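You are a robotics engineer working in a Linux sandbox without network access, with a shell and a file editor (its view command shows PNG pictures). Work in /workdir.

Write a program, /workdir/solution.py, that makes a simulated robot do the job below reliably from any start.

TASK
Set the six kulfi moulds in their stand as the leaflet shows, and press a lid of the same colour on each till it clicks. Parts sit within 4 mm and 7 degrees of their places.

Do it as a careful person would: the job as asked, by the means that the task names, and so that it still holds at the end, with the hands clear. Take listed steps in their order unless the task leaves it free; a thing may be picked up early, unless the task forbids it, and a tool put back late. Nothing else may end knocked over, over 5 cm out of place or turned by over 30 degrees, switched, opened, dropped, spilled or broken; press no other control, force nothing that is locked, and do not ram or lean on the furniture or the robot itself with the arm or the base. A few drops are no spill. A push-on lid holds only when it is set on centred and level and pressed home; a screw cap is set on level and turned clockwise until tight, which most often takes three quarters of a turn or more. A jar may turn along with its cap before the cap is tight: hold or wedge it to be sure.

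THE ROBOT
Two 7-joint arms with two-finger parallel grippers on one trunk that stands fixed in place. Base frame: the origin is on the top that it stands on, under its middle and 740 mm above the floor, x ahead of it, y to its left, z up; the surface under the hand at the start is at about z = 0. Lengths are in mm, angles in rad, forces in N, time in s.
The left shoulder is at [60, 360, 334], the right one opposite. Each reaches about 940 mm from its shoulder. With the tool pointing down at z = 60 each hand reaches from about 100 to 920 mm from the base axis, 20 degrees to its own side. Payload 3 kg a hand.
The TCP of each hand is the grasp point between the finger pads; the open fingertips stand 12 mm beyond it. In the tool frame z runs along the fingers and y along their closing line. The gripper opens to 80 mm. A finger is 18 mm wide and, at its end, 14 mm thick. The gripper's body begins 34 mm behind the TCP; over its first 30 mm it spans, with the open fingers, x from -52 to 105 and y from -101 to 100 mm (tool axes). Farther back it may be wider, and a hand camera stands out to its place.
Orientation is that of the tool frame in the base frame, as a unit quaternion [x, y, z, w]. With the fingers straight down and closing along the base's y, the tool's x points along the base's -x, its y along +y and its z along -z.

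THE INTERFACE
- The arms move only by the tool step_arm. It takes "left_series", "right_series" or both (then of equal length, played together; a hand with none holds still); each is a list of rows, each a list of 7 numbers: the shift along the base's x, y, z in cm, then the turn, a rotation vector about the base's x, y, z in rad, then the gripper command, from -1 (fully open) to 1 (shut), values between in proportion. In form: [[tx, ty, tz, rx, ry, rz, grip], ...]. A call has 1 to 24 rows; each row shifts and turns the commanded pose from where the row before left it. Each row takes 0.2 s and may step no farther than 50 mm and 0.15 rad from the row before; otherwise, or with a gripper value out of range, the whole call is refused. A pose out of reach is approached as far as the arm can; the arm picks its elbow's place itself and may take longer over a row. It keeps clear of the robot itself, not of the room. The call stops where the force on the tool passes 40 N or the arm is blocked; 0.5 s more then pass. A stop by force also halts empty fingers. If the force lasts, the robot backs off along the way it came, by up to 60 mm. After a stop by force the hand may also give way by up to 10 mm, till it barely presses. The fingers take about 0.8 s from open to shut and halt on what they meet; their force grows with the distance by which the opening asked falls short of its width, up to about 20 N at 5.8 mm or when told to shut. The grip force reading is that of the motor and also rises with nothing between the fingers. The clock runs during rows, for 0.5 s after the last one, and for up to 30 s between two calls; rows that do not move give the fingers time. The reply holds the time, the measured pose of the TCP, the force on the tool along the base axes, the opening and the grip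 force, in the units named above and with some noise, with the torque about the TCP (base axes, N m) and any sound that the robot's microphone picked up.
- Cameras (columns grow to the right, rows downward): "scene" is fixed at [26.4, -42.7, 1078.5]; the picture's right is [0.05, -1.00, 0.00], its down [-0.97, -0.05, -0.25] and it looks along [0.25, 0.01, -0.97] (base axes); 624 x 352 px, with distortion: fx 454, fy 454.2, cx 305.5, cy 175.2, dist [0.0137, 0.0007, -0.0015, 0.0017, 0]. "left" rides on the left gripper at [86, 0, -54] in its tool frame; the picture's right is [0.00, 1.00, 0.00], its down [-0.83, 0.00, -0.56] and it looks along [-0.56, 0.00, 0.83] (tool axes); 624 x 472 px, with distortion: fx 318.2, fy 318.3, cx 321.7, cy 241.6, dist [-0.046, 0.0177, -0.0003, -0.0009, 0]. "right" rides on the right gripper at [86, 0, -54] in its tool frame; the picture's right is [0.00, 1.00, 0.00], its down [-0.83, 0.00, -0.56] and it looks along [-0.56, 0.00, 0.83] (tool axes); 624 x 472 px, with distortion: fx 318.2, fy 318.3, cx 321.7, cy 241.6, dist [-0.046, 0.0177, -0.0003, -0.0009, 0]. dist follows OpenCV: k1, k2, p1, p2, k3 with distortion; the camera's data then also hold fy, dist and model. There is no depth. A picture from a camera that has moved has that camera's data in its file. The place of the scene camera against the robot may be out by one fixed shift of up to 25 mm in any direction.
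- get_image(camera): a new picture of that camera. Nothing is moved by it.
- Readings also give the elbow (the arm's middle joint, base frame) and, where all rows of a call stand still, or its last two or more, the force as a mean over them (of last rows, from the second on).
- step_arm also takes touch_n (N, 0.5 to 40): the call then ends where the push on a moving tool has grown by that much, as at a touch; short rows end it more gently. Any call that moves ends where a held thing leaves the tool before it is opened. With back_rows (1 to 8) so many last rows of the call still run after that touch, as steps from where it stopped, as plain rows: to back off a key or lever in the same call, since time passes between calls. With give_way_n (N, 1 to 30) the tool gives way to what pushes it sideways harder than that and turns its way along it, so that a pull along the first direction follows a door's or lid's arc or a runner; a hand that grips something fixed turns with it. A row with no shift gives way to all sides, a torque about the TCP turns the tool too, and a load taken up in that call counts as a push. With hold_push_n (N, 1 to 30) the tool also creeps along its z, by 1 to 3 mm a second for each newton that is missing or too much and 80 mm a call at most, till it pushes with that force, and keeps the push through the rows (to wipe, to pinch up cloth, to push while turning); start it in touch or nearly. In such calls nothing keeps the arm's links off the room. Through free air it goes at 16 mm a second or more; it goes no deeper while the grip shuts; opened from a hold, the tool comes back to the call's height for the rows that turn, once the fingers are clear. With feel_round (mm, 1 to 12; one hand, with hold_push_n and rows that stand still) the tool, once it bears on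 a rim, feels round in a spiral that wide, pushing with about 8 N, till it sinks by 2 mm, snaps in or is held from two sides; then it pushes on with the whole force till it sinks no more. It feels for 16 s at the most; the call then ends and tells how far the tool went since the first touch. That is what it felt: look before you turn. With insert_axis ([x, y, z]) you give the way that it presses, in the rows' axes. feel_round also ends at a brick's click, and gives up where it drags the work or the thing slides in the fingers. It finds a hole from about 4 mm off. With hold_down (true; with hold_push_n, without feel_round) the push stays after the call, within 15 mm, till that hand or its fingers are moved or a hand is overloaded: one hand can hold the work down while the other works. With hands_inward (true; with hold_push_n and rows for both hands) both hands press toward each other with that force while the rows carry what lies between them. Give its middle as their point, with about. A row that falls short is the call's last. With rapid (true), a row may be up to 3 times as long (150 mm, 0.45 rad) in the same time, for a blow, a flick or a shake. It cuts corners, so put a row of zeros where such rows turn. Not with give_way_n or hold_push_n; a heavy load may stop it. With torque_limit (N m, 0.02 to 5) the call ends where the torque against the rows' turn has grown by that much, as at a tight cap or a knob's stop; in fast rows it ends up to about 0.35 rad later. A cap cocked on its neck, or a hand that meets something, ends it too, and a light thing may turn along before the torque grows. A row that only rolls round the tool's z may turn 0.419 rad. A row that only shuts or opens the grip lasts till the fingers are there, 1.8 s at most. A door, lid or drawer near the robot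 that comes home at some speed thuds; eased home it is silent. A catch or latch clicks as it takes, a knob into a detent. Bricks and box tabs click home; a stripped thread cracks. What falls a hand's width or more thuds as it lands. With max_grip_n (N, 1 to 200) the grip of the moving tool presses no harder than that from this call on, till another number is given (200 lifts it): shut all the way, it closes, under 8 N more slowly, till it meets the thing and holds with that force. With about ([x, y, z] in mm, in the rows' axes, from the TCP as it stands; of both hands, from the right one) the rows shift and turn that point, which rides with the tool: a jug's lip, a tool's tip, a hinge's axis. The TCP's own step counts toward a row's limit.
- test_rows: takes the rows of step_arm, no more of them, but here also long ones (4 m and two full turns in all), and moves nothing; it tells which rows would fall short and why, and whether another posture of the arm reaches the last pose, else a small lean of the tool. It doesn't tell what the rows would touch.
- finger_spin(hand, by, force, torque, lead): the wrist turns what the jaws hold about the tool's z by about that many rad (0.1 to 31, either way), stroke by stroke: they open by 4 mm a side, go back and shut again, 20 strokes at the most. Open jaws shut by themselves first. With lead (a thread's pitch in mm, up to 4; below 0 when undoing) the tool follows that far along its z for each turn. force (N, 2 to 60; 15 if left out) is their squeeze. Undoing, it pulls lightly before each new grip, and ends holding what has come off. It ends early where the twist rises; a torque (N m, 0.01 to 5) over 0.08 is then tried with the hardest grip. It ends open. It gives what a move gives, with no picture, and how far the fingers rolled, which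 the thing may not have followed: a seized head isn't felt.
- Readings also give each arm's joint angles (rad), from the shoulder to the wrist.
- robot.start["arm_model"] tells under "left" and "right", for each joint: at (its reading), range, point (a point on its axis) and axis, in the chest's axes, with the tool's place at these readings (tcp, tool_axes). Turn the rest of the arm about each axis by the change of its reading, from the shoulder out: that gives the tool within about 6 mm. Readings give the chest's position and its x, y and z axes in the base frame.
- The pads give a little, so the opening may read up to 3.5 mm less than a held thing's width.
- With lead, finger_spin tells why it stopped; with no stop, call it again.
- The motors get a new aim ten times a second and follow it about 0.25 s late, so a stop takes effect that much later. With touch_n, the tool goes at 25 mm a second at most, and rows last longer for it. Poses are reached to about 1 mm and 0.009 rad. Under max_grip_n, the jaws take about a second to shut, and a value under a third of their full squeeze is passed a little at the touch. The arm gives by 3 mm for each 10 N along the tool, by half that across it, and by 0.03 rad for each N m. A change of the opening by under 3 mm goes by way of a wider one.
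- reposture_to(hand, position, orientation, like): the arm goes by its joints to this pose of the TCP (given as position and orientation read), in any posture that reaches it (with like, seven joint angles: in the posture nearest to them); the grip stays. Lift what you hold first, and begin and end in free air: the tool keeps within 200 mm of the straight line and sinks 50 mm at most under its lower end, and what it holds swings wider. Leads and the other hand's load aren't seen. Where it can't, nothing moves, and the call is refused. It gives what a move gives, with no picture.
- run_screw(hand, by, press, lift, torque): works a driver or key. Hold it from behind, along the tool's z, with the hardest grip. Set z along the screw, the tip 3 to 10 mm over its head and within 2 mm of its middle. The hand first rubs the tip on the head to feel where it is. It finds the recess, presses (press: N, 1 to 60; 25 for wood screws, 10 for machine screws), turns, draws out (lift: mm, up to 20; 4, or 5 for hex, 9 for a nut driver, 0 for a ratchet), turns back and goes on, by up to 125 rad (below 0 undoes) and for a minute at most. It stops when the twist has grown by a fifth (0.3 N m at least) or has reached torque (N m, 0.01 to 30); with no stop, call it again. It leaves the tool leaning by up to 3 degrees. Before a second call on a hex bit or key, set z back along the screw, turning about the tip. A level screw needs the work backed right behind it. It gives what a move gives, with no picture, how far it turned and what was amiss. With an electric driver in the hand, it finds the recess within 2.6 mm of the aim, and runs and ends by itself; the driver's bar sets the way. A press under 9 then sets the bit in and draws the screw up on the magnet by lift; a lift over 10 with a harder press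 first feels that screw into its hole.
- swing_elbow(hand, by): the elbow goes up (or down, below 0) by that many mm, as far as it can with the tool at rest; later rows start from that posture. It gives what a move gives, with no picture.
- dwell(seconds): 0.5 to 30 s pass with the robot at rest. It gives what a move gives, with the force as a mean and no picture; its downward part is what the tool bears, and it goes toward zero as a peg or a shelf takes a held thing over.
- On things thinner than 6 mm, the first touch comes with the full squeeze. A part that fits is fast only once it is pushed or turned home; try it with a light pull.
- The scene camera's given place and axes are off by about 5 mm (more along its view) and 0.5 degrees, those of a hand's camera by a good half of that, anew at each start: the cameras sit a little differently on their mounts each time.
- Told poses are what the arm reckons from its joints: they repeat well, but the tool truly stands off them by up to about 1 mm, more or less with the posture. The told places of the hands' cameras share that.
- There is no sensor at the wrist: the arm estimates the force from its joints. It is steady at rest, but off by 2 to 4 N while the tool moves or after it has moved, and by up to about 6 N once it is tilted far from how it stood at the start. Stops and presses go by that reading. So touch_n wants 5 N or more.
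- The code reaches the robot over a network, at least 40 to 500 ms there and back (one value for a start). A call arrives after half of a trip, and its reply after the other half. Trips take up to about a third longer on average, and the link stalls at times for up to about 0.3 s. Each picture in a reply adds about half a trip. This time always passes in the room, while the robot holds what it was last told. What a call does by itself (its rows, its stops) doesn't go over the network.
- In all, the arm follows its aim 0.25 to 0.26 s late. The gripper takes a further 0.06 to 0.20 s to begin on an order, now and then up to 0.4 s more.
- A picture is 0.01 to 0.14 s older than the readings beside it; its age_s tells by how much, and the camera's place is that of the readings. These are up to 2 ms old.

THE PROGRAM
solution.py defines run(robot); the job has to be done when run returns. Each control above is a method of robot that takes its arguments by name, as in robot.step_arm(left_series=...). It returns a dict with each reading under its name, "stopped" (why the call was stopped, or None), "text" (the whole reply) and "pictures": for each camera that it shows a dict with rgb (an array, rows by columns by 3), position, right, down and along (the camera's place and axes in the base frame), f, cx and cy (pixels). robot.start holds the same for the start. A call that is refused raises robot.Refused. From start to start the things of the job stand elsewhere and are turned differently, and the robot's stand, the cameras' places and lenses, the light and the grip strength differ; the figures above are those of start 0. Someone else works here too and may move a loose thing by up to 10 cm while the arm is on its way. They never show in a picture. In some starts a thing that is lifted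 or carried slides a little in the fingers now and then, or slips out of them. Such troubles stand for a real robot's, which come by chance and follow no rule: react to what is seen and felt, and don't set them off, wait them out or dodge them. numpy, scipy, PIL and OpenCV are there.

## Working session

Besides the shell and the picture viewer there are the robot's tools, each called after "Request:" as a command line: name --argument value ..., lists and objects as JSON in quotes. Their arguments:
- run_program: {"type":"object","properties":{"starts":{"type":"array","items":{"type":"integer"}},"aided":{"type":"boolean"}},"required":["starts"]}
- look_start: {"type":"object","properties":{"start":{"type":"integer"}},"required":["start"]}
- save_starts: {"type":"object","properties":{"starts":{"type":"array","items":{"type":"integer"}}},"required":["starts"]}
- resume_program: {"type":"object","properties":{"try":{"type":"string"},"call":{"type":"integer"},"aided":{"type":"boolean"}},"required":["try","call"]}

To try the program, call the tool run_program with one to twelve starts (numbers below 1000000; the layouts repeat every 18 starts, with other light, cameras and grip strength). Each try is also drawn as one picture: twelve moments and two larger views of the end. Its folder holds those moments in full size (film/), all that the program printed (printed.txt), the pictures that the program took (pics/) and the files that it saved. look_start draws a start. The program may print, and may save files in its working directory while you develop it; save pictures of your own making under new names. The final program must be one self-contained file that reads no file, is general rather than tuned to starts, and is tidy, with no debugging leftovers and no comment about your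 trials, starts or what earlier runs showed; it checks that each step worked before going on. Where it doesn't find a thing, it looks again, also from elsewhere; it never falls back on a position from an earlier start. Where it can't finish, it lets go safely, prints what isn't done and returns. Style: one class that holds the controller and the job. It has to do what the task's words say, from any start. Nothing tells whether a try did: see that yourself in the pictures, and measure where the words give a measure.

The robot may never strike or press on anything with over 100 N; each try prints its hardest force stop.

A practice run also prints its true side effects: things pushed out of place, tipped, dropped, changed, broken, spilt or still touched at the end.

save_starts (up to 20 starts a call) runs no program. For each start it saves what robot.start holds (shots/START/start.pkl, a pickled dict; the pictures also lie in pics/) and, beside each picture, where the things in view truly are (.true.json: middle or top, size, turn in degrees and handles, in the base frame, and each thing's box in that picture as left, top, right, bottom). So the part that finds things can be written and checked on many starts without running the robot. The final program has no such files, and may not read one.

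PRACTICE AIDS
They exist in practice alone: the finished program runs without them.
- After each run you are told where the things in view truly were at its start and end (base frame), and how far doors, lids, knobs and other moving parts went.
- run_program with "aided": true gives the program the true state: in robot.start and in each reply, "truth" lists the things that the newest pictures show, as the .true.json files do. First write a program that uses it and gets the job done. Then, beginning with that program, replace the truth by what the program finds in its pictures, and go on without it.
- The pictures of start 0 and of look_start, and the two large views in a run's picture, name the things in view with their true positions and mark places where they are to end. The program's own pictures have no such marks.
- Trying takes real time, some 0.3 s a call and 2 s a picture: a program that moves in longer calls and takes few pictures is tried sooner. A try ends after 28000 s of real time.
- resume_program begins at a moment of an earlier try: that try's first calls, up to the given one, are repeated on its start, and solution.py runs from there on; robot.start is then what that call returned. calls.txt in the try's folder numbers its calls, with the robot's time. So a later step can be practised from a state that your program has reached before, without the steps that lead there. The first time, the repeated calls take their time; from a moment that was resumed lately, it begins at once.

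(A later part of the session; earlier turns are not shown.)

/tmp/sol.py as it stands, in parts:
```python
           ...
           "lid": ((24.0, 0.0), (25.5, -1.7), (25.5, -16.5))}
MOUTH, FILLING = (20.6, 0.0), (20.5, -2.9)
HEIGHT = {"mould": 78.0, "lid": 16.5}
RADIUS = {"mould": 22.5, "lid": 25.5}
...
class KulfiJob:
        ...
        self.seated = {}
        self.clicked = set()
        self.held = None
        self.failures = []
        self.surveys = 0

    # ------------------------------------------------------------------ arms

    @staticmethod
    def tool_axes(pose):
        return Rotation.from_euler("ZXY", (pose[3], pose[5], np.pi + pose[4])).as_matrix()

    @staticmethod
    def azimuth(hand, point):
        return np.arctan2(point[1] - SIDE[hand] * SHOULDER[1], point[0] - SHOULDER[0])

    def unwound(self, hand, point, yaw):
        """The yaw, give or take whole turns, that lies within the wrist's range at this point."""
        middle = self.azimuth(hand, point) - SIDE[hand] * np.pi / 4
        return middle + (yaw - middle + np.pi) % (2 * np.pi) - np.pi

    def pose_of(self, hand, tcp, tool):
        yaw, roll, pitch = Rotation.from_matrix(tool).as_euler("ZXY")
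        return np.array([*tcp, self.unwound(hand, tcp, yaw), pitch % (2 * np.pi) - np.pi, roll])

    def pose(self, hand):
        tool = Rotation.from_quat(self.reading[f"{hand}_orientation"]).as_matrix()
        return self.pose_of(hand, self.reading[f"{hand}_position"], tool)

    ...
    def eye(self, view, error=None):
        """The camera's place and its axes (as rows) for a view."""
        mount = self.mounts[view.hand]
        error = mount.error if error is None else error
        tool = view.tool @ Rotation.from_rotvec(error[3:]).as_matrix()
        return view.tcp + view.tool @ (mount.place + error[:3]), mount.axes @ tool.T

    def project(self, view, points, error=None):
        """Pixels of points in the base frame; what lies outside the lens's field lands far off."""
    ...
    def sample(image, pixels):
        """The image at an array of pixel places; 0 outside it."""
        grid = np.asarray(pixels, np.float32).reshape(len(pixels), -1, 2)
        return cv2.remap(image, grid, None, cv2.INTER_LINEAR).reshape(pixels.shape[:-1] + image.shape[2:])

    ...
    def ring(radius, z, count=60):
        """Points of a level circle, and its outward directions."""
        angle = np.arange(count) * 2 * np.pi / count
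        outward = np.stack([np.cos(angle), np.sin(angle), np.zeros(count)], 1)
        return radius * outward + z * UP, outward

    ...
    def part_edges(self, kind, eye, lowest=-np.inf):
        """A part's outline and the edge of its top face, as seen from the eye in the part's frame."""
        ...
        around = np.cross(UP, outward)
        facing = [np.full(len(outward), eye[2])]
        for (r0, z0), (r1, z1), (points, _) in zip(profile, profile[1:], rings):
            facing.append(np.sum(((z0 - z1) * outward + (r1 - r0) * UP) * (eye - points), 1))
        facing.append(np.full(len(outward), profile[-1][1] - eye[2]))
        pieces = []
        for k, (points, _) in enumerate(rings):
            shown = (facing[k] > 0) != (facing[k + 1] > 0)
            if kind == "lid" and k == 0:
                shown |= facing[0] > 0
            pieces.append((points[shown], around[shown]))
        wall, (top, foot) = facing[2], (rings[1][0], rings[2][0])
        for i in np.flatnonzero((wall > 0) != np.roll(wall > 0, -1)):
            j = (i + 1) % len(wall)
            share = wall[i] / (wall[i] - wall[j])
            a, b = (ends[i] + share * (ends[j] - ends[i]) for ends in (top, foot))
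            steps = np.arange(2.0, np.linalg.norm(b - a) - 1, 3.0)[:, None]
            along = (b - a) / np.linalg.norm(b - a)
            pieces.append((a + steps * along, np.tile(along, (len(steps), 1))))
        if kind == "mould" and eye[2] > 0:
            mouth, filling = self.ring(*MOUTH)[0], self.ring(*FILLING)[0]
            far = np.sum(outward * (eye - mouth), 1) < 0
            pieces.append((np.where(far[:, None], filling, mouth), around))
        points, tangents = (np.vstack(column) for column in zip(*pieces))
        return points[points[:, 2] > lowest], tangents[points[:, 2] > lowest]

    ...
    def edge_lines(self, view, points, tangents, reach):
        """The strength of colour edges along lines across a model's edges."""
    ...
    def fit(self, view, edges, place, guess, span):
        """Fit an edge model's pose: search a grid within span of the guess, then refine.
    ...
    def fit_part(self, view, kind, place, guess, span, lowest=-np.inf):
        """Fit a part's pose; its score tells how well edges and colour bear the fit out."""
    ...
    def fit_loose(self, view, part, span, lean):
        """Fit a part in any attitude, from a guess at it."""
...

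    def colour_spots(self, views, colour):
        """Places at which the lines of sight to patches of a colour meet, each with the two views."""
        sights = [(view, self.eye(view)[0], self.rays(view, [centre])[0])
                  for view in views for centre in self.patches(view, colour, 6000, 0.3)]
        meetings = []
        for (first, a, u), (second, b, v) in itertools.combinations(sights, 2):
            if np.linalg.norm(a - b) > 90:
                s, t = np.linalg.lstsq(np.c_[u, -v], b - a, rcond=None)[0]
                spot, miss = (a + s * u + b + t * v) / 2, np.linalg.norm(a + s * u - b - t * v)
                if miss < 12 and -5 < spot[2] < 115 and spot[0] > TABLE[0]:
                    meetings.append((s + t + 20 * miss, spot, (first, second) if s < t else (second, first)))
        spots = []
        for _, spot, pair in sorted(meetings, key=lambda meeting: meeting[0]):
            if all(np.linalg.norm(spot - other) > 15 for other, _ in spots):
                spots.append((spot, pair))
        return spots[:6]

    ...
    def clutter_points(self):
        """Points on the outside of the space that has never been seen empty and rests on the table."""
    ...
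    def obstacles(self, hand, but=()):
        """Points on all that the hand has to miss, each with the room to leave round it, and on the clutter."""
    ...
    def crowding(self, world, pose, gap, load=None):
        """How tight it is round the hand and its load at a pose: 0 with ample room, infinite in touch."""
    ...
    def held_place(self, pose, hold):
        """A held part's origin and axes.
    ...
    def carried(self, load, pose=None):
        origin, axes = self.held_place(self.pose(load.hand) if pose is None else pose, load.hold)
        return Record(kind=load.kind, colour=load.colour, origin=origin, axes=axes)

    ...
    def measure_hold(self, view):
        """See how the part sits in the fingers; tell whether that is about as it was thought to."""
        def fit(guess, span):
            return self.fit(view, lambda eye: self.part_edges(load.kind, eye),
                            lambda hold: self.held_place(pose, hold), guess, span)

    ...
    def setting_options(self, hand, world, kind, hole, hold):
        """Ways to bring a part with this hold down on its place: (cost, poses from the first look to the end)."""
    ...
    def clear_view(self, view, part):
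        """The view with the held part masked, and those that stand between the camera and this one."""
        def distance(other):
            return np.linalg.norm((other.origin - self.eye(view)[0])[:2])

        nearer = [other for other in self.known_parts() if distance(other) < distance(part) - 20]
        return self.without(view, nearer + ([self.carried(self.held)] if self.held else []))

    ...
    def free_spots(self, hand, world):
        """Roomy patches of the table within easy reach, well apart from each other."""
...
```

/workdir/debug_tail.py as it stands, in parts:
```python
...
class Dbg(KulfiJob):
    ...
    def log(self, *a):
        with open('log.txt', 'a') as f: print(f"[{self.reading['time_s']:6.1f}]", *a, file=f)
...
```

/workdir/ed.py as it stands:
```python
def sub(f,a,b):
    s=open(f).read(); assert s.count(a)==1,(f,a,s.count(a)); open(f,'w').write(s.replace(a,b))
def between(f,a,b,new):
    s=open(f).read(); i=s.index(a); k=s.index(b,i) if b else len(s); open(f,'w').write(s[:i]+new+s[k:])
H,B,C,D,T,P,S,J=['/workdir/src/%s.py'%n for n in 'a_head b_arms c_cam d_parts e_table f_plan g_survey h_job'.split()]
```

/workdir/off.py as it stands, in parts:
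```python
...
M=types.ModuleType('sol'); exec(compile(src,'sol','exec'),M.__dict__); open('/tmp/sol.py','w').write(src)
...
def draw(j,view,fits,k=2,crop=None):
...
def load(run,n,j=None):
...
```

```bash
cd /workdir && cat > t33.py <<'EOF'
from off import *
j,v=load('011_start13',61); print(j.held.hold); print(j.measure_hold(v), j.held.hold)
f=j.fit(v,lambda e:j.part_edges('lid',e),lambda h:j.held_place(j.pose_of(v.hand,v.tcp,v.tool),h),j.held.hold,(1,.5,1,.01,.01)); print(f.support)
w=j.obstacles('right',but=[j.seated[4,'mould']])
print([round(c,1) for c,_ in j.setting_options('right',w,'lid',4,j.held.hold)])
print(j.free_spots('right',j.obstacles('right')))
a=draw(j,v,[f],1)
j,v=load('011_start5',50); 
cv2.imwrite('v/a.png',a)
EOF
python t33.py; sed -n 260,267p runs/011_start5/log.txt | cut -c1-200; sed -n 395,420p runs/011_start5/log.txt | cut -c1-200;  sed -n 483,512p runs/011_start5/log.txt | cut -c1-300
```

```text
[-0.18  0.   -0.    0.65  0.  ]
False [-2.6  -0.06  6.15  1.33  0.01]
0.583996
[inf, inf, inf, inf, inf, np.float64(inf), np.float64(inf), np.float64(inf), np.float64(inf), np.float64(inf), np.float64(inf), np.float64(inf), np.float64(inf), np.float64(inf), np.float64(inf), np.float64(inf), np.float64(inf), np.float64(inf), np.float64(inf), np.float64(inf), np.float64(inf), np.float64(inf), np.float64(inf), np.float64(inf), np.float64(inf), np.float64(inf), np.float64(inf), np.float64(inf), np.float64(inf), np.float64(inf)]
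[array([ 560., -330.,    0.]), array([ 360., -240.,    4.]), array([ 500., -100.,    0.]), array([ 550., -430.,    0.]), array([ 510., -180.,    0.]), array([ 370., -320.,    4.]), array([ 520., -260.,    0.]), array([500., -10.,   0.])]
[ 278.6] ==== step (0, 'lid')
[ 284.6] send left 11 {} [399.5 140.4 349.3   0.    0.6  -0. ] F [0.3, -1.6, -0.1] gap 55.2  
[ 289.8] send right 10 {} [ 586.5 -434.7  120.2    0.7    0.    -0. ] F [-0.6, 1.1, -0.2] gap 67.8  
[ 289.8] look 49 right
[ 289.8]     truth pink mould lid [588.0, -435.0, 8.0] [0.0, 17.0] tilt 0
[ 289.8]     sight lid pink [ 588.76 -434.09   16.45]  sup 0.79 score 0.79 seen 1.00
[ 293.6] send right 7 {'touch_n': 9} [ 589.8  -433.5    54.2     0.69   -0.01   -0.02] F [0.3, -0.1, 0.7] gap 67.8  stopped in row 5 (right hand): the force on the tool passed its limit at 40 N (the r
[ 294.5] send left 1 {} [389.9 420.1 350.2   0.    0.6   0. ] F [-1.0, -0.8, -0.4] gap 65.2  
[ 402.5] ==== step (2, 'lid')
[ 410.1] send left 14 {} [390.2  419.1  349.6    0.     0.59  -0.  ] F [-1.6, -1.4, 1.0] gap 60.5  
[ 414.0] send right 16 {} [ 420.1  -310.4   119.8     1.57    0.     -0.  ] F [-0.2, -0.3, 0.2] gap 67.5  
[ 414.0] look 68 right
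[ 414.0]     truth yellow mould lid [419.0, -312.0, 12.0] [4.0, 21.0] tilt 0
[ 414.0]     sight lid yellow [ 419.07 -311.55   20.8 ]  sup 0.77 score 0.77 seen 1.00
[ 419.0] send right 7 {'touch_n': 9} [ 418.4  -311.3    18.7     1.57   -0.      0.  ] F [-0.3, 1.3, 0.6] gap 67.5  
[ 419.0] look 69 right
[ 419.0]     truth yellow mould lid [419.0, -312.0, 12.0] [4.0, 21.0] tilt 0
[ 419.0]     sight lid yellow [ 418.94 -311.39   20.9 ]  sup 0.84 score 0.84 seen 1.00
[ 424.8] send right 1 {} [ 418.6  -311.4    18.8     1.57   -0.      0.  ] F [-0.7, 1.7, 2.1] gap 53.5  
[ 426.6] send right 6 {} [ 418.2  -311.3   118.5     1.57   -0.     -0.  ] F [0.3, 1.0, -1.6] gap 53.5  
[ 429.4] send right 9 {} [441.5    3.1  124.3    0.92   0.01   0.  ] F [-1.1, 0.0, -1.2] gap 53.2  
[ 429.4] look 70 right
[ 429.4]     truth yellow mould lid [440.0, 3.0, 116.0] [102.0, 131.0] tilt 12
[ 431.5] send right 3 {} [442.2    1.8  123.4    0.91   0.2   -0.02] F [-1.5, -0.2, -0.3] gap 53.2  
[ 431.5] look 71 right
[ 431.5]     truth yellow mould lid [439.0, 0.0, 116.0] [106.0, 125.0] tilt 2
[ 431.5]     sight_seated mould yellow [409.27 -45.17  85.  ]  sup 0.02 score 0.00 seen 1.00
[ 432.7] send left 1 {} [390.3 419.  349.6  -0.    0.6  -0. ] F [-2.6, -1.8, 1.9] gap 70.6  
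[ 434.6] send right 4 {} [441.9    1.5  175.5    0.92   0.2   -0.02] F [-1.6, 1.4, -0.1] gap 50.7  
[ 437.7] send right 12 {} [ 390.1 -419.7  350.3    0.     0.6   -0. ] F [-0.2, 1.6, -1.9] gap 50.7  
[ 439.4] send left 6 {} [434.6  240.   350.4    0.     0.16   0.  ] F [0.1, -1.1, 2.1] gap 70.6  
[ 439.4] look 72 left
[ 441.8] send left 8 {} [405.7  -30.5  350.1    0.     0.05  -0.  ] F [-2.1, -0.5, 0.0] gap 70.6  
[ 441.8] look 73 left
[ 457.1] survey 73 [('lid', 'yellow', [340.0, 272.0, 20.0]), ('lid', 'green', [216.0, -319.0, 16.0])] [array([348.96, 147.17,  13.09,   1.  ])] [array([-3.37, -1.62,  4.22, -5.7 ,  4.56,  0.02]), array([-0.39,  1.99, -5.76,  0.81, -3.6 , -0.02])]
[ 457.1] ==== step (2, 'lid')
[ 484.6] send right 20 {} [369.1    1.2  123.9    2.31   0.21  -0.03] F [-0.5, 0.1, 0.4] gap 50.7  
[ 484.6] look 80 right
[ 484.6]     truth yellow mould lid [372.0, -1.0, 113.0] [101.0, 125.0] tilt 9
[ 491.2] send right 22 {} [449.4  -76.3  130.4   -0.65   0.22  -0.04] F [0.2, 1.0, -0.3] gap 49.0  
[ 491.2] look 81 right
[ 491.2]     truth yellow mould lid [446.0, -74.0, 115.0] [106.0, 124.0] tilt 1
[ 491.2]     sight_seated mould yellow [407.11 -44.27  85.  ]  sup 0.81 score 0.81 seen 1.00
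[ 493.1] send right 5 {} [409.5  -46.2  113.7   -0.65   0.21  -0.03] F [1.0, 0.2, -0.8] gap 49.0  
[ 493.1] look 82 right
[ 493.1]     truth yellow kulfi mould [407.0, -44.0, 46.0] [7.0, 85.0] tilt 0
[ 493.1]     truth yellow mould lid [406.0, -44.0, 99.0] [90.0, 107.0] tilt 0
[ 494.2] send right 2 {} [410.   -46.1  111.    -0.65   0.2   -0.02] F [0.2, 0.3, 0.1] gap 49.0  
[ 496.9] send right 11 {'touch_n': 14} [410.4  -46.2   97.6   -0.65   0.2   -0.02] F [-1.0, 0.8, 1.9] gap 49.0 snap stopped in row 10 (right hand): the force on the tool changed by as much as was asked; the commanded pose now lies on the row's line, as far along as the tool got
[ 497.9] send right 1 {} [410.4  -46.2   97.6   -0.65   0.2   -0.02] F [-0.5, 1.1, 0.9] gap 60.2  
[ 499.3] send right 4 {} [409.2  -46.2  162.7   -0.65   0.2   -0.02] F [0.0, 0.7, -0.8] gap 60.2  
[ 499.3] look 83 right
[ 499.3]     truth yellow kulfi mould [407.0, -44.0, 46.0] [7.0, 85.0] tilt 0
[ 499.3]     truth yellow mould lid [407.0, -44.0, 82.0] [74.0, 91.0] tilt 0
[ 499.3]     sight_seated lid yellow [407.4  -44.34  90.99]  sup 0.77 score 0.77 seen 1.00
[ 499.3] ==== step (3, 'lid')
[ 506.2] send right 11 {} [ 390.4  -420.4   349.4    -0.01    0.6    -0.  ] F [0.9, 1.2, -1.7] gap 60.2  
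[ 508.5] send left 8 {} [340.   271.9  120.    -0.35   0.2    0.  ] F [-1.0, -3.1, -0.3] gap 68.6  
[ 508.5] look 84 left
[ 508.5]     truth yellow mould lid [339.0, 270.0, 27.0] [12.0, 42.0] tilt 167
[ 508.5]     sight lid yellow [345.25 270.01  24.66]  sup 0.50 score 0.50 seen 1.00
[ 513.1] send left 6 {'touch_n': 9} [345.2  270.2   30.9   -0.35   0.2   -0.  ] F [-0.9, -2.2, 1.7] gap 68.6  stopped in row 5 (left hand): the force on the tool passed its limit at 40 N (the readings are from after the stop); the commanded pose is now the measured one
[ 514.1] send left 1 {} [345.3  270.1   31.1   -0.35   0.2   -0.  ] F [-0.4, -2.6, 2.1] gap 78.4  
[ 516.1] send left 7 {} [344.8  270.2  174.9   -0.35   0.2   -0.  ] F [-3.3, -1.8, 0.7] gap 78.4  
```

```bash
cd /workdir && grep -n " survey " runs/011_start5/log.txt | cut -c1-900 | head -5; python - <<'EOF'
from off import *
ims=[]
for n in (68,69,70,71):
    j,v=load('011_start5',n); ims.append(draw(j,v,[],1)); print(n,[(t['name'],t['centre'],t['tilt']) for t in v.truth if 'lid' in t['name'] or 'stand' in t['name']])
cv2.imwrite('v/a.png',np.vstack([np.hstack(ims[:2]),np.hstack(ims[2:])]))
EOF
```

```text
85:[  54.1] survey 116 [('mould', 'green', [387.0, 154.0, 82.0]), ('mould', 'yellow', [318.0, 253.0, 82.0]), ('mould', 'green', [222.0, 195.0, 78.0]), ('mould', 'pink', [503.0, 237.0, 78.0]), ('lid', 'green', [212.0, -226.0, 16.0]), ('mould', 'pink', [213.0, 104.0, 78.0]), ('lid', 'green', [215.0, -320.0, 16.0]), ('lid', 'yellow', [311.0, -423.0, 20.0]), ('lid', 'pink', [587.0, -435.0, 16.0]), ('mould', 'yellow', [248.0, -13.0, 78.0]), ('lid', 'yellow', [419.0, -313.0, 20.0])] [array([ 359.4 , -375.28,   13.16,   -1.57]), array([359.79, 176.03,  13.25,  -1.57])] [array([-3.37, -1.62,  4.22, -5.7 ,  4.56,  0.02]), array([-0.39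,  1.99, -5.76,  0.81, -3.6 , -0.02])]
142:[ 127.3] survey 43 [('mould', 'green', [372.0, 213.0, 82.0]), ('mould', 'yellow', [317.0, 255.0, 82.0]), ('mould', 'pink', [502.0, 235.0, 78.0]), ('mould', 'green', [223.0, 195.0, 78.0]), ('lid', 'green', [215.0, -319.0, 16.0]), ('lid', 'yellow', [312.0, -423.0, 20.0]), ('lid', 'green', [212.0, -226.0, 16.0]), ('lid', 'pink', [587.0, -434.0, 16.0]), ('lid', 'pink', [214.0, -512.0, 16.0]), ('mould', 'yellow', [247.0, -14.0, 78.0]), ('lid', 'yellow', [419.0, -311.0, 20.0])] [array([ 359.64, -375.08,   13.06,   -1.57]), array([360.33, 173.95,  13.34,  -1.57])] [array([-3.37, -1.62,  4.22, -5.7 ,  4.56,  0.02]), array([-0.39,  1.99, -5.76,  0.81, -3.6 , -0.02])]
332:[ 319.2] survey 49 [('lid', 'green', [215.0, -319.0, 16.0]), ('lid', 'green', [212.0, -226.0, 16.0]), ('lid', 'pink', [587.0, -434.0, 16.0]), ('lid', 'yellow', [419.0, -311.0, 20.0]), ('lid', 'yellow', [311.0, -424.0, 20.0])] [array([ 359.67, -374.98,   13.37,   -1.57]), array([359.88, 175.54,  13.58,  -1.56])] [array([-3.37, -1.62,  4.22, -5.7 ,  4.56,  0.02]), array([-0.39,  1.99, -5.76,  0.81, -3.6 , -0.02])]
483:[ 457.1] survey 73 [('lid', 'yellow', [340.0, 272.0, 20.0]), ('lid', 'green', [216.0, -319.0, 16.0])] [array([348.96, 147.17,  13.09,   1.  ])] [array([-3.37, -1.62,  4.22, -5.7 ,  4.56,  0.02]), array([-0.39,  1.99, -5.76,  0.81, -3.6 , -0.02])]
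534:[ 534.9] survey 43 [('lid', 'yellow', [336.0, 263.0, 20.0]), ('lid', 'green', [215.0, -320.0, 16.0]), ('lid', 'pink', [213.0, -511.0, 16.0])] [array([349.34, 153.49,  12.99,   0.97])] [array([-3.37, -1.62,  4.22, -5.7 ,  4.56,  0.02]), array([-0.39,  1.99, -5.76,  0.81, -3.6 , -0.02])]
68 [('kulfi stand', [374.0, -117.0, 23.0], 0), ('yellow mould lid', [419.0, -312.0, 12.0], 0), ('green mould lid', [410.0, -114.0, 82.0], 0), ('pink mould lid', [412.0, -188.0, 82.0], 0), ('pink mould lid', [213.0, -512.0, 8.0], 0), ('green mould lid', [215.0, -319.0, 8.0], 0), ('yellow mould lid', [312.0, -423.0, 12.0], 0)]
69 [('kulfi stand', [374.0, -117.0, 23.0], 0), ('yellow mould lid', [419.0, -312.0, 12.0], 0), ('green mould lid', [410.0, -114.0, 82.0], 0), ('pink mould lid', [412.0, -188.0, 82.0], 0), ('pink mould lid', [213.0, -512.0, 8.0], 0), ('green mould lid', [215.0, -319.0, 8.0], 0), ('yellow mould lid', [312.0, -423.0, 12.0], 0)]
70 [('kulfi stand', [374.0, -117.0, 23.0], 0), ('yellow mould lid', [440.0, 3.0, 116.0], 12), ('green mould lid', [410.0, -114.0, 82.0], 0), ('pink mould lid', [413.0, -186.0, 82.0], 0), ('pink mould lid', [213.0, -512.0, 8.0], 0), ('green mould lid', [215.0, -319.0, 8.0], 0), ('yellow mould lid', [247.0, -50.0, 90.0], 6)]
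71 [('kulfi stand', [374.0, -117.0, 23.0], 0), ('yellow mould lid', [439.0, 0.0, 116.0], 2), ('green mould lid', [410.0, -114.0, 82.0], 0), ('pink mould lid', [413.0, -186.0, 82.0], 0), ('pink mould lid', [213.0, -512.0, 8.0], 0), ('green mould lid', [215.0, -319.0, 8.0], 0), ('yellow mould lid', [247.0, -58.0, 92.0], 11)]
```

View /workdir/v/a.png

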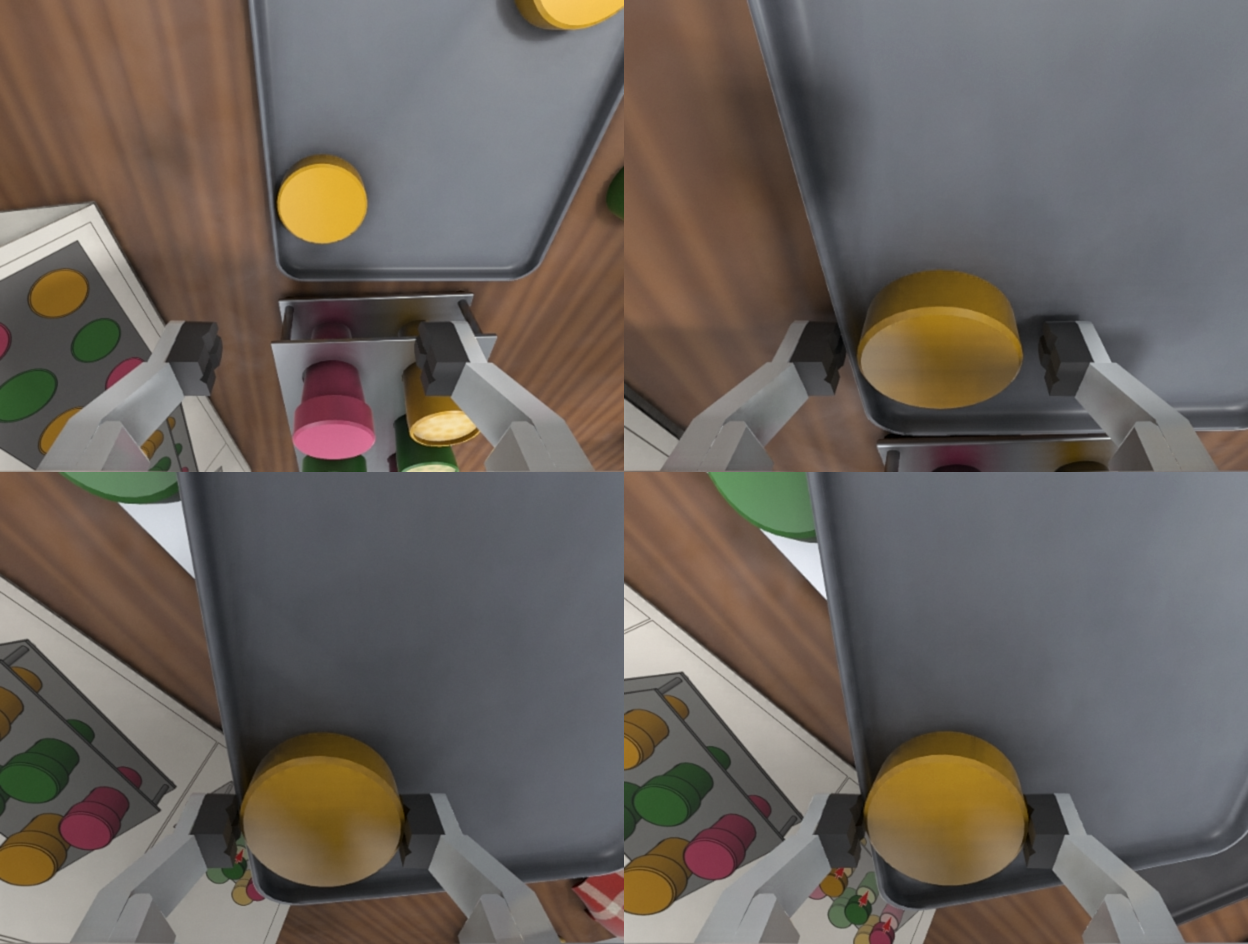

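```bash
cd /workdir && cat > t33.py <<'EOF'
from off import *
j,v=load('011_start13',61); h0=j.held.hold.copy()
F=lambda g,s:j.fit(v,lambda e:j.part_edges('lid',e),lambda h:j.held_place(j.pose_of(v.hand,v.tcp,v.tool),h),g,s)
f0=F(h0,(1.5,.7,1.5,.02,.01)); print(f0.values,f0.support)
j.measure_hold(v); f=F(j.held.hold,(1,.5,1,.01,.01)); print(f.support)
c=(j.project(v,j.carried(j.held).origin),110)
a=np.hstack([draw(j,v,[],2,c),draw(j,v,[f0],2,c),draw(j,v,[f],2,c)])
j,v=load('011_start5',49)
m=np.zeros(j.clutter.shape[:2]); m=j.clutter.sum(2)*25
cp=j.clutter_points(); near=cp[np.linalg.norm(cp[:,:2]-(700,-540),axis=1)<110]; print(len(near))
for z in np.unique(near[:,2]): q=near[near[:,2]==z]; print(z,len(q),q[:,:2].min(0),q[:,:2].max(0))
w=j.obstacles('right'); print([j.crowding(w,np.array([588,-435,14.5,y,0,0]),68) for y in np.arange(-1.6,1.7,.25)])
b=cv2.resize(m[::-1,::-1].astype(np.uint8),None,fx=6,fy=6,interpolation=cv2.INTER_NEAREST); b=cv2.cvtColor(b,cv2.COLOR_GRAY2BGR)
c=draw(j,v,[],1)[:432,:408]
cv2.imwrite('v/a.png',np.vstack([a,np.hstack([b,c])]))
EOF
python t33.py
```

```text
[-0.24 -0.09  0.13  0.65 -0.  ] 0.5251684
0.583996
573
0.0 155 [ 670. -640.] [ 800. -470.]
15.0 38 [ 660. -640.] [ 770. -460.]
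30.0 26 [ 650. -630.] [ 760. -450.]
45.0 23 [ 650. -630.] [ 760. -450.]
60.0 23 [ 650. -630.] [ 760. -450.]
75.0 23 [ 650. -630.] [ 760. -450.]
90.0 23 [ 650. -630.] [ 760. -450.]
105.0 23 [ 650. -630.] [ 760. -450.]
120.0 23 [ 650. -630.] [ 760. -450.]
135.0 216 [ 650. -640.] [ 800. -450.]
[np.float64(1.0815486411244097), np.float64(0.9979649283684525), np.float64(0.4800803066804621), np.float64(0.45871530927522264), np.float64(0.7809507097697631), np.float64(1.1316831643825374), np.float64(0.8712008201265432), np.float64(0.9856906997597439), np.float64(0.9380853876100756), np.float64(0.48772175285774044), np.float64(0.5052190296556974), np.float64(0.5106188444537056), np.float64(0.5035546988708925), np.float64(0.484941460385959)]
```

View /workdir/v/a.png

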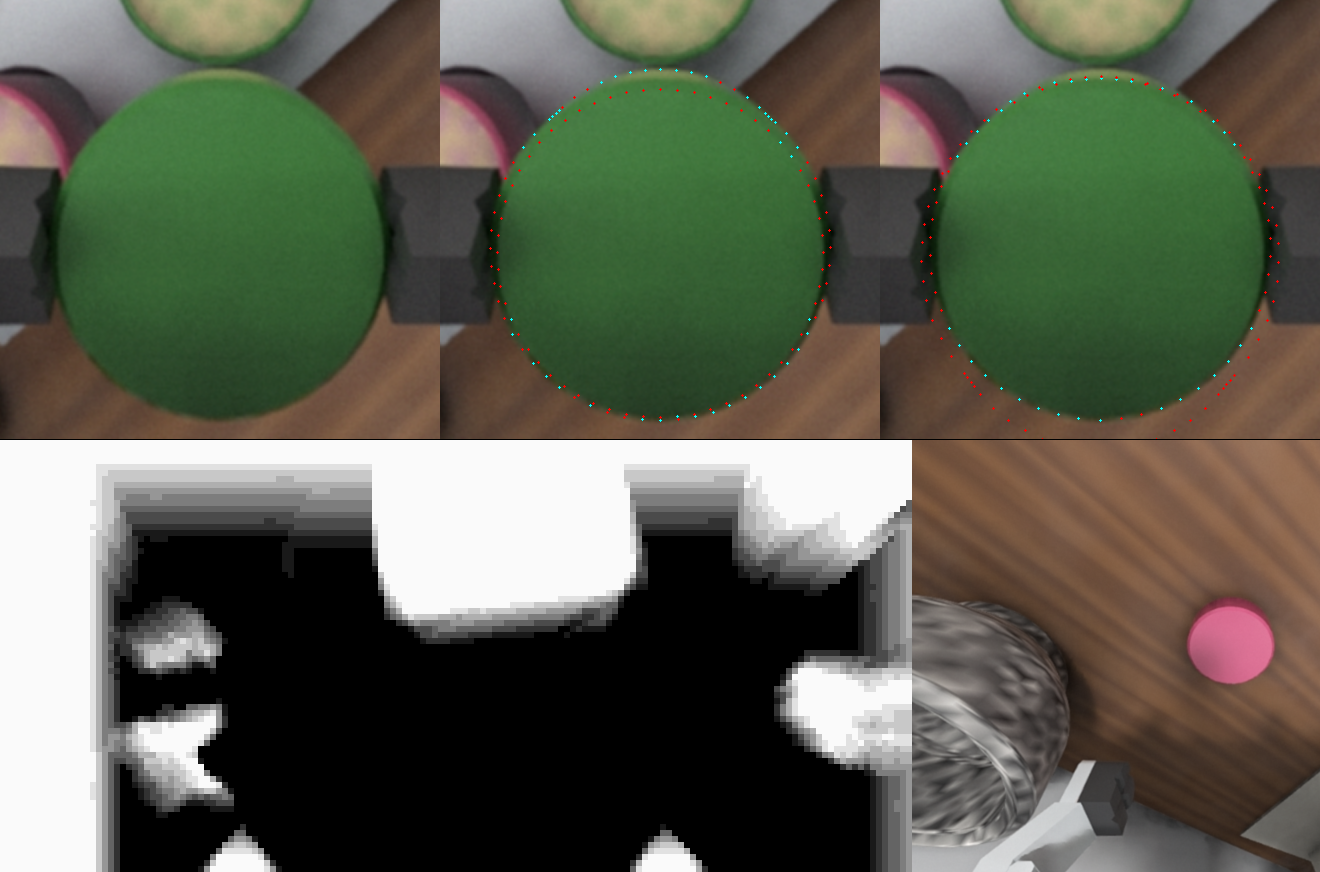

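```bash
cd /workdir && cat > t34.py <<'EOF'
from off import *
ims=[]
for n in range(72,139):
    j,v=load('011_start5',n)
    for t in v.truth:
        if 'lid' in t['name'] and t['tilt']>150:
            p=j.project(v,np.array(t['centre'],float)); d=np.linalg.norm(j.eye(v)[0]-t['centre'])
            if 40<p[0]<584 and 40<p[1]<430 and (d<230 or n<80):
                r=int(12000/d); print(n,t['centre'],t['tilt'],round(d))
                ims.append(cv2.resize(draw(j,v,[],2,(p,r)),(300,300),interpolation=cv2.INTER_CUBIC))
ims=(ims+[ims[0]*0]*12)[:12]
cv2.imwrite('v/a.png',np.vstack([np.hstack(ims[k:k+4]) for k in (0,4,8)]))
EOF
python t34.py
```

```text
72 [339.0, 270.0, 27.0] 167 388
74 [339.0, 270.0, 27.0] 167 464
75 [339.0, 270.0, 27.0] 167 414
77 [339.0, 270.0, 27.0] 167 455
78 [339.0, 270.0, 27.0] 167 526
84 [339.0, 270.0, 27.0] 167 175
93 [338.0, 266.0, 27.0] 167 181
102 [339.0, 261.0, 27.0] 167 175
111 [341.0, 256.0, 27.0] 167 176
120 [346.0, 252.0, 27.0] 168 168
129 [346.0, 252.0, 27.0] 168 155
138 [346.0, 247.0, 27.0] 168 171
```

View /workdir/v/a.png

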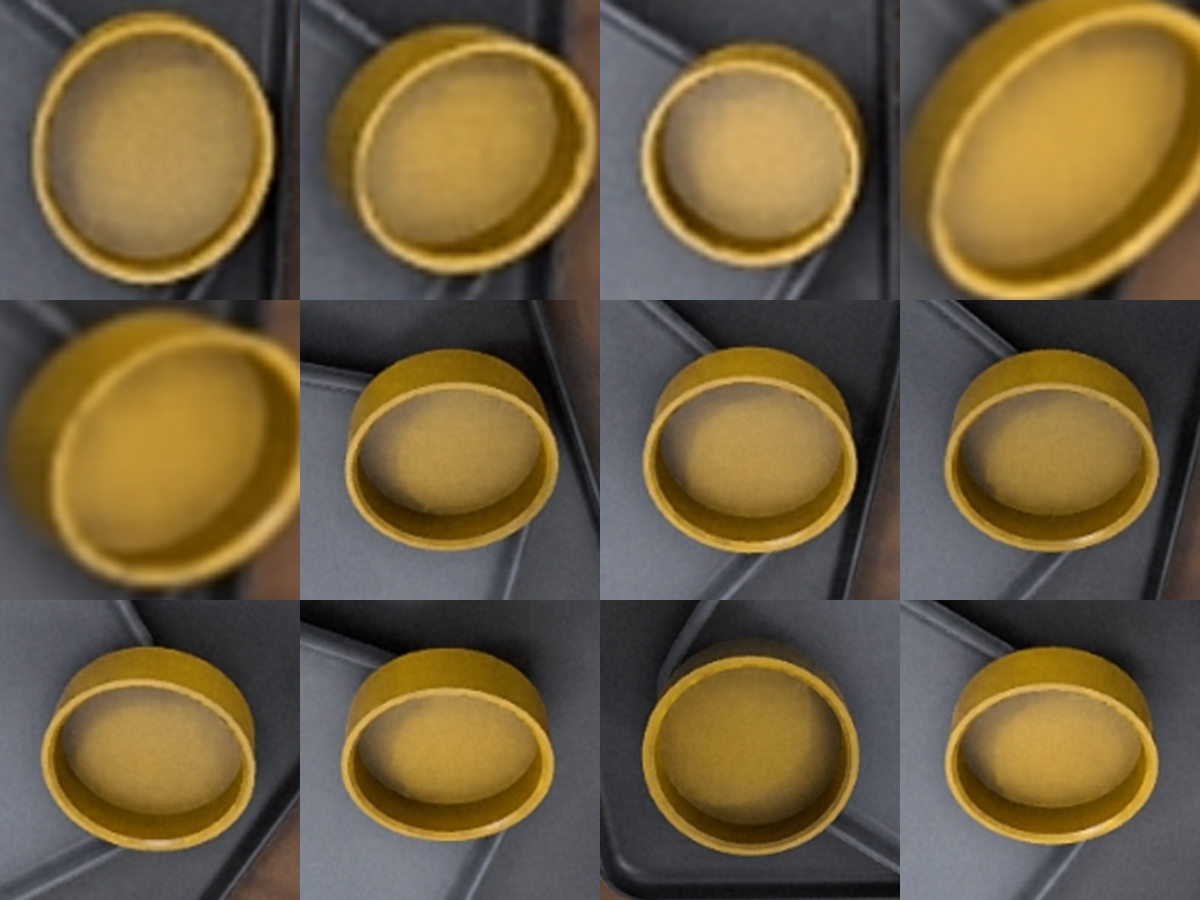

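```bash
cd /workdir && python - <<'EOF'
from ed import *
sub(C,'''            if kind == "lid" and k == 0:
                shown |= facing[0] > 0
''','''            if kind == "lid" and k != 1:
                shown |= facing[0 if k == 0 else -1] > 0
''')
sub(C,'''        points, tangents = (np.vstack(column) for column in zip(*pieces))
        return points[points[:, 2] > lowest]''','''        if kind == "lid" and facing[-1][0] > 0:
            lip, roof = self.ring(*LIP)[0], self.ring(*ROOF)[0]
            through = roof + (eye - roof) * (LIP[1] - ROOF[1]) / (eye[2] - ROOF[1])
            inside = np.hypot(*through.T[:2]) < LIP[0] - 1
            pieces += [(lip, around), (roof[inside], around[inside])]
        points, tangents = (np.vstack(column) for column in zip(*pieces))
        return points[points[:, 2] > lowest]''')
sub(H,'MOUTH, FILLING = (20.6, 0.0), (20.5, -2.9)\n','MOUTH, FILLING = (20.6, 0.0), (20.5, -2.9)  # inside a mould\nLIP, ROOF = (23.1, -16.5), (23.1, -2.5)  # inside a lid\n')
sub(D,'''    def colour_spots(''','''    @staticmethod
    def turned_over(part):
        return Record(kind=part.kind, origin=part.origin - HEIGHT[part.kind] * part.axes[:, 2],
                      axes=part.axes * (1, -1, -1))

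    def colour_spots(''')
EOF
cat > t35.py <<'EOF'
from off import *
import itertools
V=[load('011_start5',n) for n in (84,93,102,111,120,129,138)]
def fit(j,v):
    t=[t for t in v.truth if 'lid' in t['name'] and t['tilt']>150][0]
    g=j.turned_over(M.Record(kind='lid',origin=np.array(t['centre'],float)+(0,0,8.25),axes=np.eye(3)))
    f=j.fit_loose(v,g,(6,6,4),.25); return j.fit_loose(v,f,(1,1,1),.03),t
for r in (22.6,22.9,23.2,23.5):
  for z in (-1.5,-2.5,-3.5):
    M.LIP=(r,-16.5); M.ROOF=(r,z)
    print(r,z,np.array([fit(j,v)[0].support for j,v in V]))
M.LIP=(23.1,-16.5); M.ROOF=(23.1,-2.5)
ims=[]
for j,v in V:
    f,t=fit(j,v); print(f.values[:3],t['centre'],np.degrees(np.arccos(f.axes[2,2])),f.score)
    ims.append(draw(j,v,[f],3,(j.project(v,f.values[:3]),60)))
cv2.imwrite('v/a.png',np.vstack([np.hstack(ims[:3]),np.hstack(ims[4:7])]))
EOF
python t35.py
```

```text
22.6 -1.5 [0.76 0.78 0.75 0.77 0.77 0.71 0.77]
22.6 -2.5 [0.78 0.78 0.77 0.78 0.75 0.72 0.79]
22.6 -3.5 [0.78 0.78 0.73 0.75 0.61 0.7  0.78]
22.9 -1.5 [0.72 0.73 0.69 0.72 0.74 0.78 0.68]
22.9 -2.5 [0.78 0.79 0.69 0.69 0.67 0.79 0.74]
22.9 -3.5 [0.66 0.71 0.64 0.66 0.64 0.71 0.68]
23.2 -1.5 [0.73 0.63 0.69 0.71 0.73 0.64 0.72]
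23.2 -2.5 [0.64 0.65 0.74 0.72 0.74 0.7  0.76]
23.2 -3.5 [0.72 0.73 0.68 0.68 0.68 0.81 0.71]
23.5 -1.5 [0.79 0.75 0.76 0.77 0.72 0.73 0.77]
23.5 -2.5 [0.77 0.75 0.76 0.77 0.75 0.81 0.76]
23.5 -3.5 [0.84 0.86 0.84 0.85 0.8  0.81 0.83]
[339.57 270.    26.8 ] [339.0, 270.0, 27.0] 166.63908785634197 0.6972978
[338.39 266.09  25.47] [338.0, 266.0, 27.0] 166.01115159476544 0.68125767
[339.9  261.55  25.54] [339.0, 261.0, 27.0] 166.1413041824577 0.68858355
[341.31 256.41  25.5 ] [341.0, 256.0, 27.0] 166.37669742380126 0.67292947
[346.22 251.27  25.18] [346.0, 252.0, 27.0] 166.87183345536926 0.7084934
[345.75 251.81  26.83] [346.0, 252.0, 27.0] 167.39667053399597 0.64758325
[346.06 247.17  25.31] [346.0, 247.0, 27.0] 167.55154433296593 0.7584147
```

View /workdir/v/a.png

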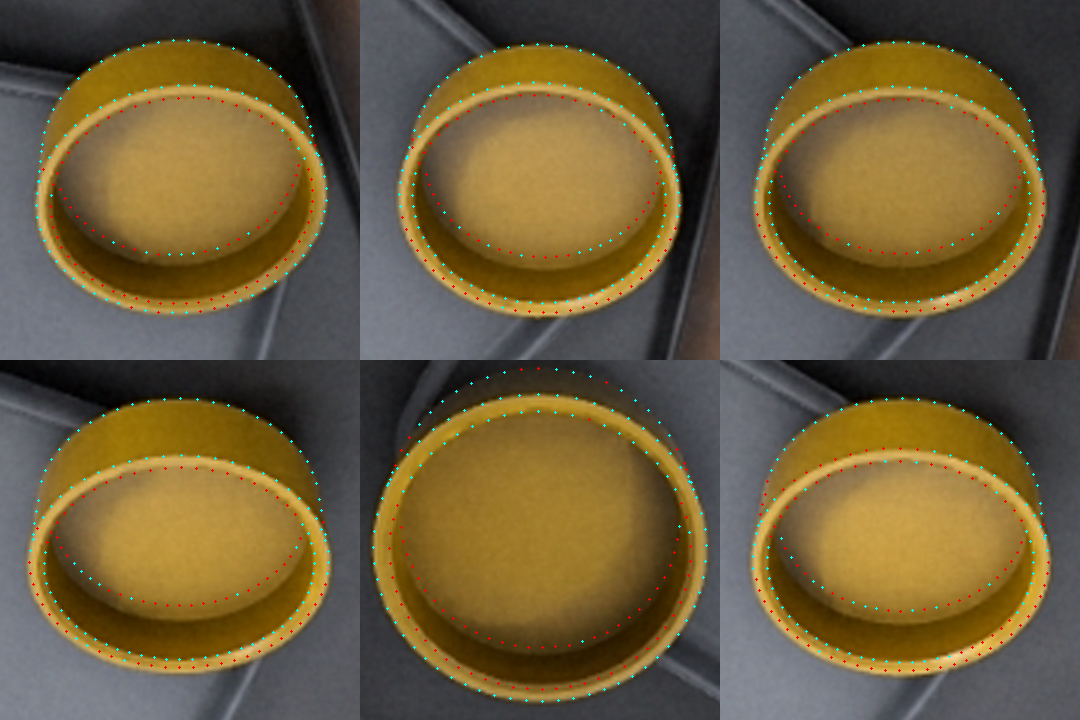

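```bash
cd /workdir && python - <<'EOF'
import re
s=open('t35.py').read()
s=s.replace('(22.6,22.9,23.2,23.5)','(23.3,23.5,23.7)').replace('(-1.5,-2.5,-3.5)','(-4,-5,-5.5,-6,-7)')
s=s[:s.index('M.LIP=(23.1')]
exec(s)
EOF
```

```text
23.3 -4 [0.8  0.76 0.79 0.75 0.79 0.78 0.79]
23.3 -5 [0.78 0.77 0.79 0.77 0.77 0.72 0.76]
23.3 -5.5 [0.76 0.77 0.77 0.88 0.8  0.72 0.78]
23.3 -6 [0.84 0.82 0.82 0.83 0.82 0.77 0.81]
23.3 -7 [0.85 0.8  0.82 0.8  0.82 0.78 0.81]
23.5 -4 [0.84 0.86 0.84 0.85 0.82 0.81 0.84]
23.5 -5 [0.84 0.85 0.85 0.85 0.81 0.8  0.83]
23.5 -5.5 [0.81 0.79 0.77 0.79 0.78 0.77 0.79]
23.5 -6 [0.84 0.85 0.82 0.81 0.81 0.72 0.83]
23.5 -7 [0.73 0.84 0.83 0.82 0.81 0.72 0.72]
23.7 -4 [0.84 0.87 0.85 0.85 0.82 0.77 0.85]
23.7 -5 [0.83 0.86 0.84 0.85 0.82 0.75 0.84]
23.7 -5.5 [0.77 0.76 0.77 0.82 0.78 0.67 0.82]
23.7 -6 [0.74 0.84 0.81 0.79 0.79 0.66 0.8 ]
23.7 -7 [0.74 0.75 0.73 0.8  0.71 0.67 0.74]
```

```bash
cd /workdir && cat > t36.py <<'EOF'
s=open('t35.py').read(); exec(s[:s.index('for r in')])
M.LIP=(23.5,-16.5); M.ROOF=(23.5,-4)
ims=[]
for j,v in V:
    f,t=fit(j,v); eye=f.axes.T@(j.eye(v)[0]-f.origin)
    out=[]
    for z in np.arange(-10,0.1,1):
        c,o=j.ring(23.5,z); far=(o@eye<-.6*np.hypot(*eye[:2]))
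        L=j.edge_lines(v,f.origin+c[far]@f.axes.T,np.cross(M.UP,o[far])@f.axes.T,1)
        out.append(L.strength[:,len(L.offsets)//2].mean()*100)
    print(np.array(out))
    ims.append(draw(j,v,[f],3,(j.project(v,f.values[:3]),60)))
cv2.imwrite('v/a.png',np.vstack([np.hstack(ims[:3]),np.hstack(ims[4:7])]))
EOF
python t36.py
```

```text
[1.55 1.52 1.28 1.17 0.9  3.88 5.21 2.06 2.13 3.01 2.74]
[1.75 1.91 1.47 1.11 0.79 3.44 5.6  2.48 1.68 2.52 2.77]
[1.59 1.56 1.25 0.97 0.66 3.45 5.39 2.14 1.7  2.44 2.56]
[1.69 1.59 1.25 0.92 0.77 3.38 5.01 2.2  1.85 2.52 2.6 ]
[1.59 1.7  1.41 1.13 0.7  4.7  6.17 1.87 2.07 2.69 2.83]
[1.34 1.38 1.03 0.86 0.68 2.05 3.89 2.22 1.15 1.4  1.82]
[1.68 1.86 1.57 1.27 0.79 4.44 6.47 1.86 2.12 2.83 2.7 ]
```

```bash
cd /workdir && sed -i 's/^LIP, ROOF = .*/LIP, ROOF = (23.5, -16.5), (23.5, -4.3)  # inside a lid/' src/a_head.py && cat > t37.py <<'EOF'
from off import *
import re
rows=[]
for r in sorted(glob.glob('runs/011_*'))+sorted(glob.glob('runs/010_*')):
    L=open(r+'/log.txt').read().split('\n')
    for i,l in enumerate(L):
        m=re.search(r' look (\d+)',l)
        if not m: continue
        nxt=[x for x in L[i+1:i+6] if 'truth' not in x][:1]
        if not nxt or ' sight lid' not in nxt[0]: continue
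        n=int(m.group(1)); j,v=load(r[5:],n)
        if v.tcp[2]<80: continue
        part=min((p for p in j.parts if p.kind=='lid'),key=lambda p:np.linalg.norm(p.origin[:2]-v.tcp[:2]))
        T=[t for t in v.truth if 'lid' in t['name'] and np.hypot(*(part.origin[:2]-t['centre'][:2]))<10]
        if not T: continue
        v=j.clear_view(v,part)
        a=j.fit_part(v,'lid',j.upright_place,part.origin,(8,8,4))
        b,c=[j.fit_loose(v,j.fit_loose(v,g,(8,8,6),.25),(1,1,1),.03) for g in (part,j.turned_over(part))]
        rows.append((T[0]['tilt'],j.pose(v.hand)[4],a.score,b.score,np.degrees(np.arccos(b.axes[2,2])),c.score,np.degrees(np.arccos(c.axes[2,2]))))
        if T[0]['tilt']>3 or max(b.score,c.score)>a.score-.0+.02 or c.score>a.score-.1: print(r,n,np.array(rows[-1]))
R=np.array(rows); U=R[R[:,0]<3]; print(len(U),np.percentile(U[:,2],[0,10,50]),np.percentile(U[:,5]-U[:,2],[50,90,100]),np.percentile(U[:,3]-U[:,2],[50,90,100]))
EOF
python t37.py
```

```text
runs/011_start10 64 [  0.     0.2    0.65   0.71   7.09   0.41 172.32]
runs/011_start11 64 [  0.     0.5    0.59   0.69   5.1    0.5  173.17]
runs/011_start12 54 [  0.     0.51   0.49   0.49  10.74   0.45 162.  ]
runs/011_start13 54 [  0.    -0.     0.64   0.68   7.37   0.42 172.7 ]
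runs/011_start13 59 [  0.     0.65   0.51   0.54  22.82   0.36 170.59]
runs/011_start2 54 [  0.     0.34   0.58   0.61   7.09   0.43 171.09]
runs/011_start2 59 [  0.     0.35   0.65   0.67   1.5    0.49 175.99]
runs/011_start5 58 [  0.    -0.     0.68   0.71   6.82   0.5  179.52]
runs/011_start5 84 [167.     0.2    0.5    0.82  10.44   0.74 166.01]
runs/011_start5 93 [167.     0.35   0.56   0.84  12.92   0.59 166.83]
runs/011_start5 111 [167.     0.21   0.57   0.82  12.77   0.63 167.87]
runs/011_start5 120 [168.     0.     0.34   0.58  13.04   0.54 169.92]
runs/011_start5 129 [168.    -0.2    0.59   0.75  10.72   0.63 168.54]
runs/011_start5 138 [168.     0.09   0.51   0.76   7.63   0.84 168.27]
runs/011_start7 72 [  0.     0.2    0.7    0.73   0.36   0.4  172.  ]
runs/011_start8 54 [  0.     0.2    0.64   0.67   7.91   0.44 170.05]
runs/011_start8 59 [  0.     0.51   0.52   0.53   8.62   0.44 172.31]
runs/011_start8 64 [  0.     0.65   0.52   0.52   2.41   0.44 163.75]
runs/010_start1 64 [  0.     0.65   0.47   0.49  13.14   0.45 174.84]
runs/010_start10 73 [  0.     0.2    0.73   0.75   0.57   0.44 171.31]
runs/010_start5 72 [  0.     0.35   0.53   0.52   6.89   0.48 155.78]
runs/010_start5 92 [  0.     0.65   0.52   0.52   1.4    0.43 174.47]
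runs/010_start7 39 [  0.     0.8    0.47   0.49  13.71   0.42 176.81]
94 [0.47 0.52 0.72] [-0.24 -0.13 -0.03] [0.   0.02 0.11]
```

```bash
cd /workdir && python - <<'EOF'
from ed import *
sub(C,'''            if kind == "lid" and k != 1:
                shown |= facing[0 if k == 0 else -1] > 0
''','''            if kind == "lid" and k != 1:
                shown |= facing[0 if k == 0 else -1] > 0
''')
between(C,'''        if kind == "lid" and facing[-1][0] > 0:''','''        points, tangents = (np.vstack(column) for column in zip(*pieces))
        return points[points[:, 2] > lowest]''','')
sub(H,'LIP, ROOF = (23.5, -16.5), (23.5, -4.3)  # inside a lid\n','')
between(D,'''    @staticmethod
    def turned_over''','    def colour_spots(','''    @staticmethod
    def turned_over(part):
        return Record(**{**vars(part), "origin": part.origin - HEIGHT[part.kind] * part.axes[:, 2],
                         "axes": part.axes * (1, -1, -1)})

    def hollowness(self, view, lid):
        """How much darker a band is, on the far side of a lid's upper face, than what lies on both sides of it."""
        x, y, _ = (lid.origin - self.eye(view)[0]) @ lid.axes
        angles, radii = np.arctan2(y, x) + np.linspace(-0.7, 0.7, 15), np.arange(4.0, 25.0, 0.5)
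        local = radii[:, None, None] * np.c_[np.cos(angles), np.sin(angles), 0 * angles]
        shade = np.median(self.sample(view.tones, self.project(view, lid.origin + local @ lid.axes.T))[..., 0], 1)
        banks = np.minimum(np.maximum.accumulate(shade), np.maximum.accumulate(shade[::-1])[::-1])
        return np.max(1 - shade / (banks + 1e-6))

''')
EOF
python - <<'EOF'
s=open('/workdir/t37.py').read()
a=s.index('        b,c=['); 
s=s[:a]+'''        b=j.fit_loose(v,j.fit_loose(v,part,(8,8,6),.25),(1,1,1),.03)
        best=b if b.score>a.score+.13 else a
        rows.append((T[0]['tilt'],j.pose(v.hand)[4],a.score,b.score,j.hollowness(v,a),j.hollowness(v,b),j.hollowness(v,best)))
        if T[0]['tilt']>3 or rows[-1][-1]>.04: print(r,n,np.array(rows[-1]))
R=np.array(rows); U=R[R[:,0]<3]; print(len(U),np.percentile(U[:,4:],[50,90,100],axis=0))
'''
open('/workdir/t38.py','w').write(s)
EOF
python t38.py
```

```text
runs/011_start5 84 [167.     0.2    0.5    0.82   0.63   0.62   0.62]
runs/011_start5 93 [167.     0.35   0.56   0.84   0.59   0.6    0.6 ]
runs/011_start5 111 [167.     0.21   0.57   0.82   0.58   0.58   0.58]
runs/011_start5 120 [168.     0.     0.34   0.58   0.09   0.61   0.61]
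runs/011_start5 129 [168.    -0.2    0.59   0.75   0.58   0.62   0.62]
runs/011_start5 138 [168.     0.09   0.51   0.76   0.61   0.59   0.59]
94 [[0.01 0.01 0.01]
 [0.02 0.02 0.02]
 [0.04 0.04 0.04]]
```

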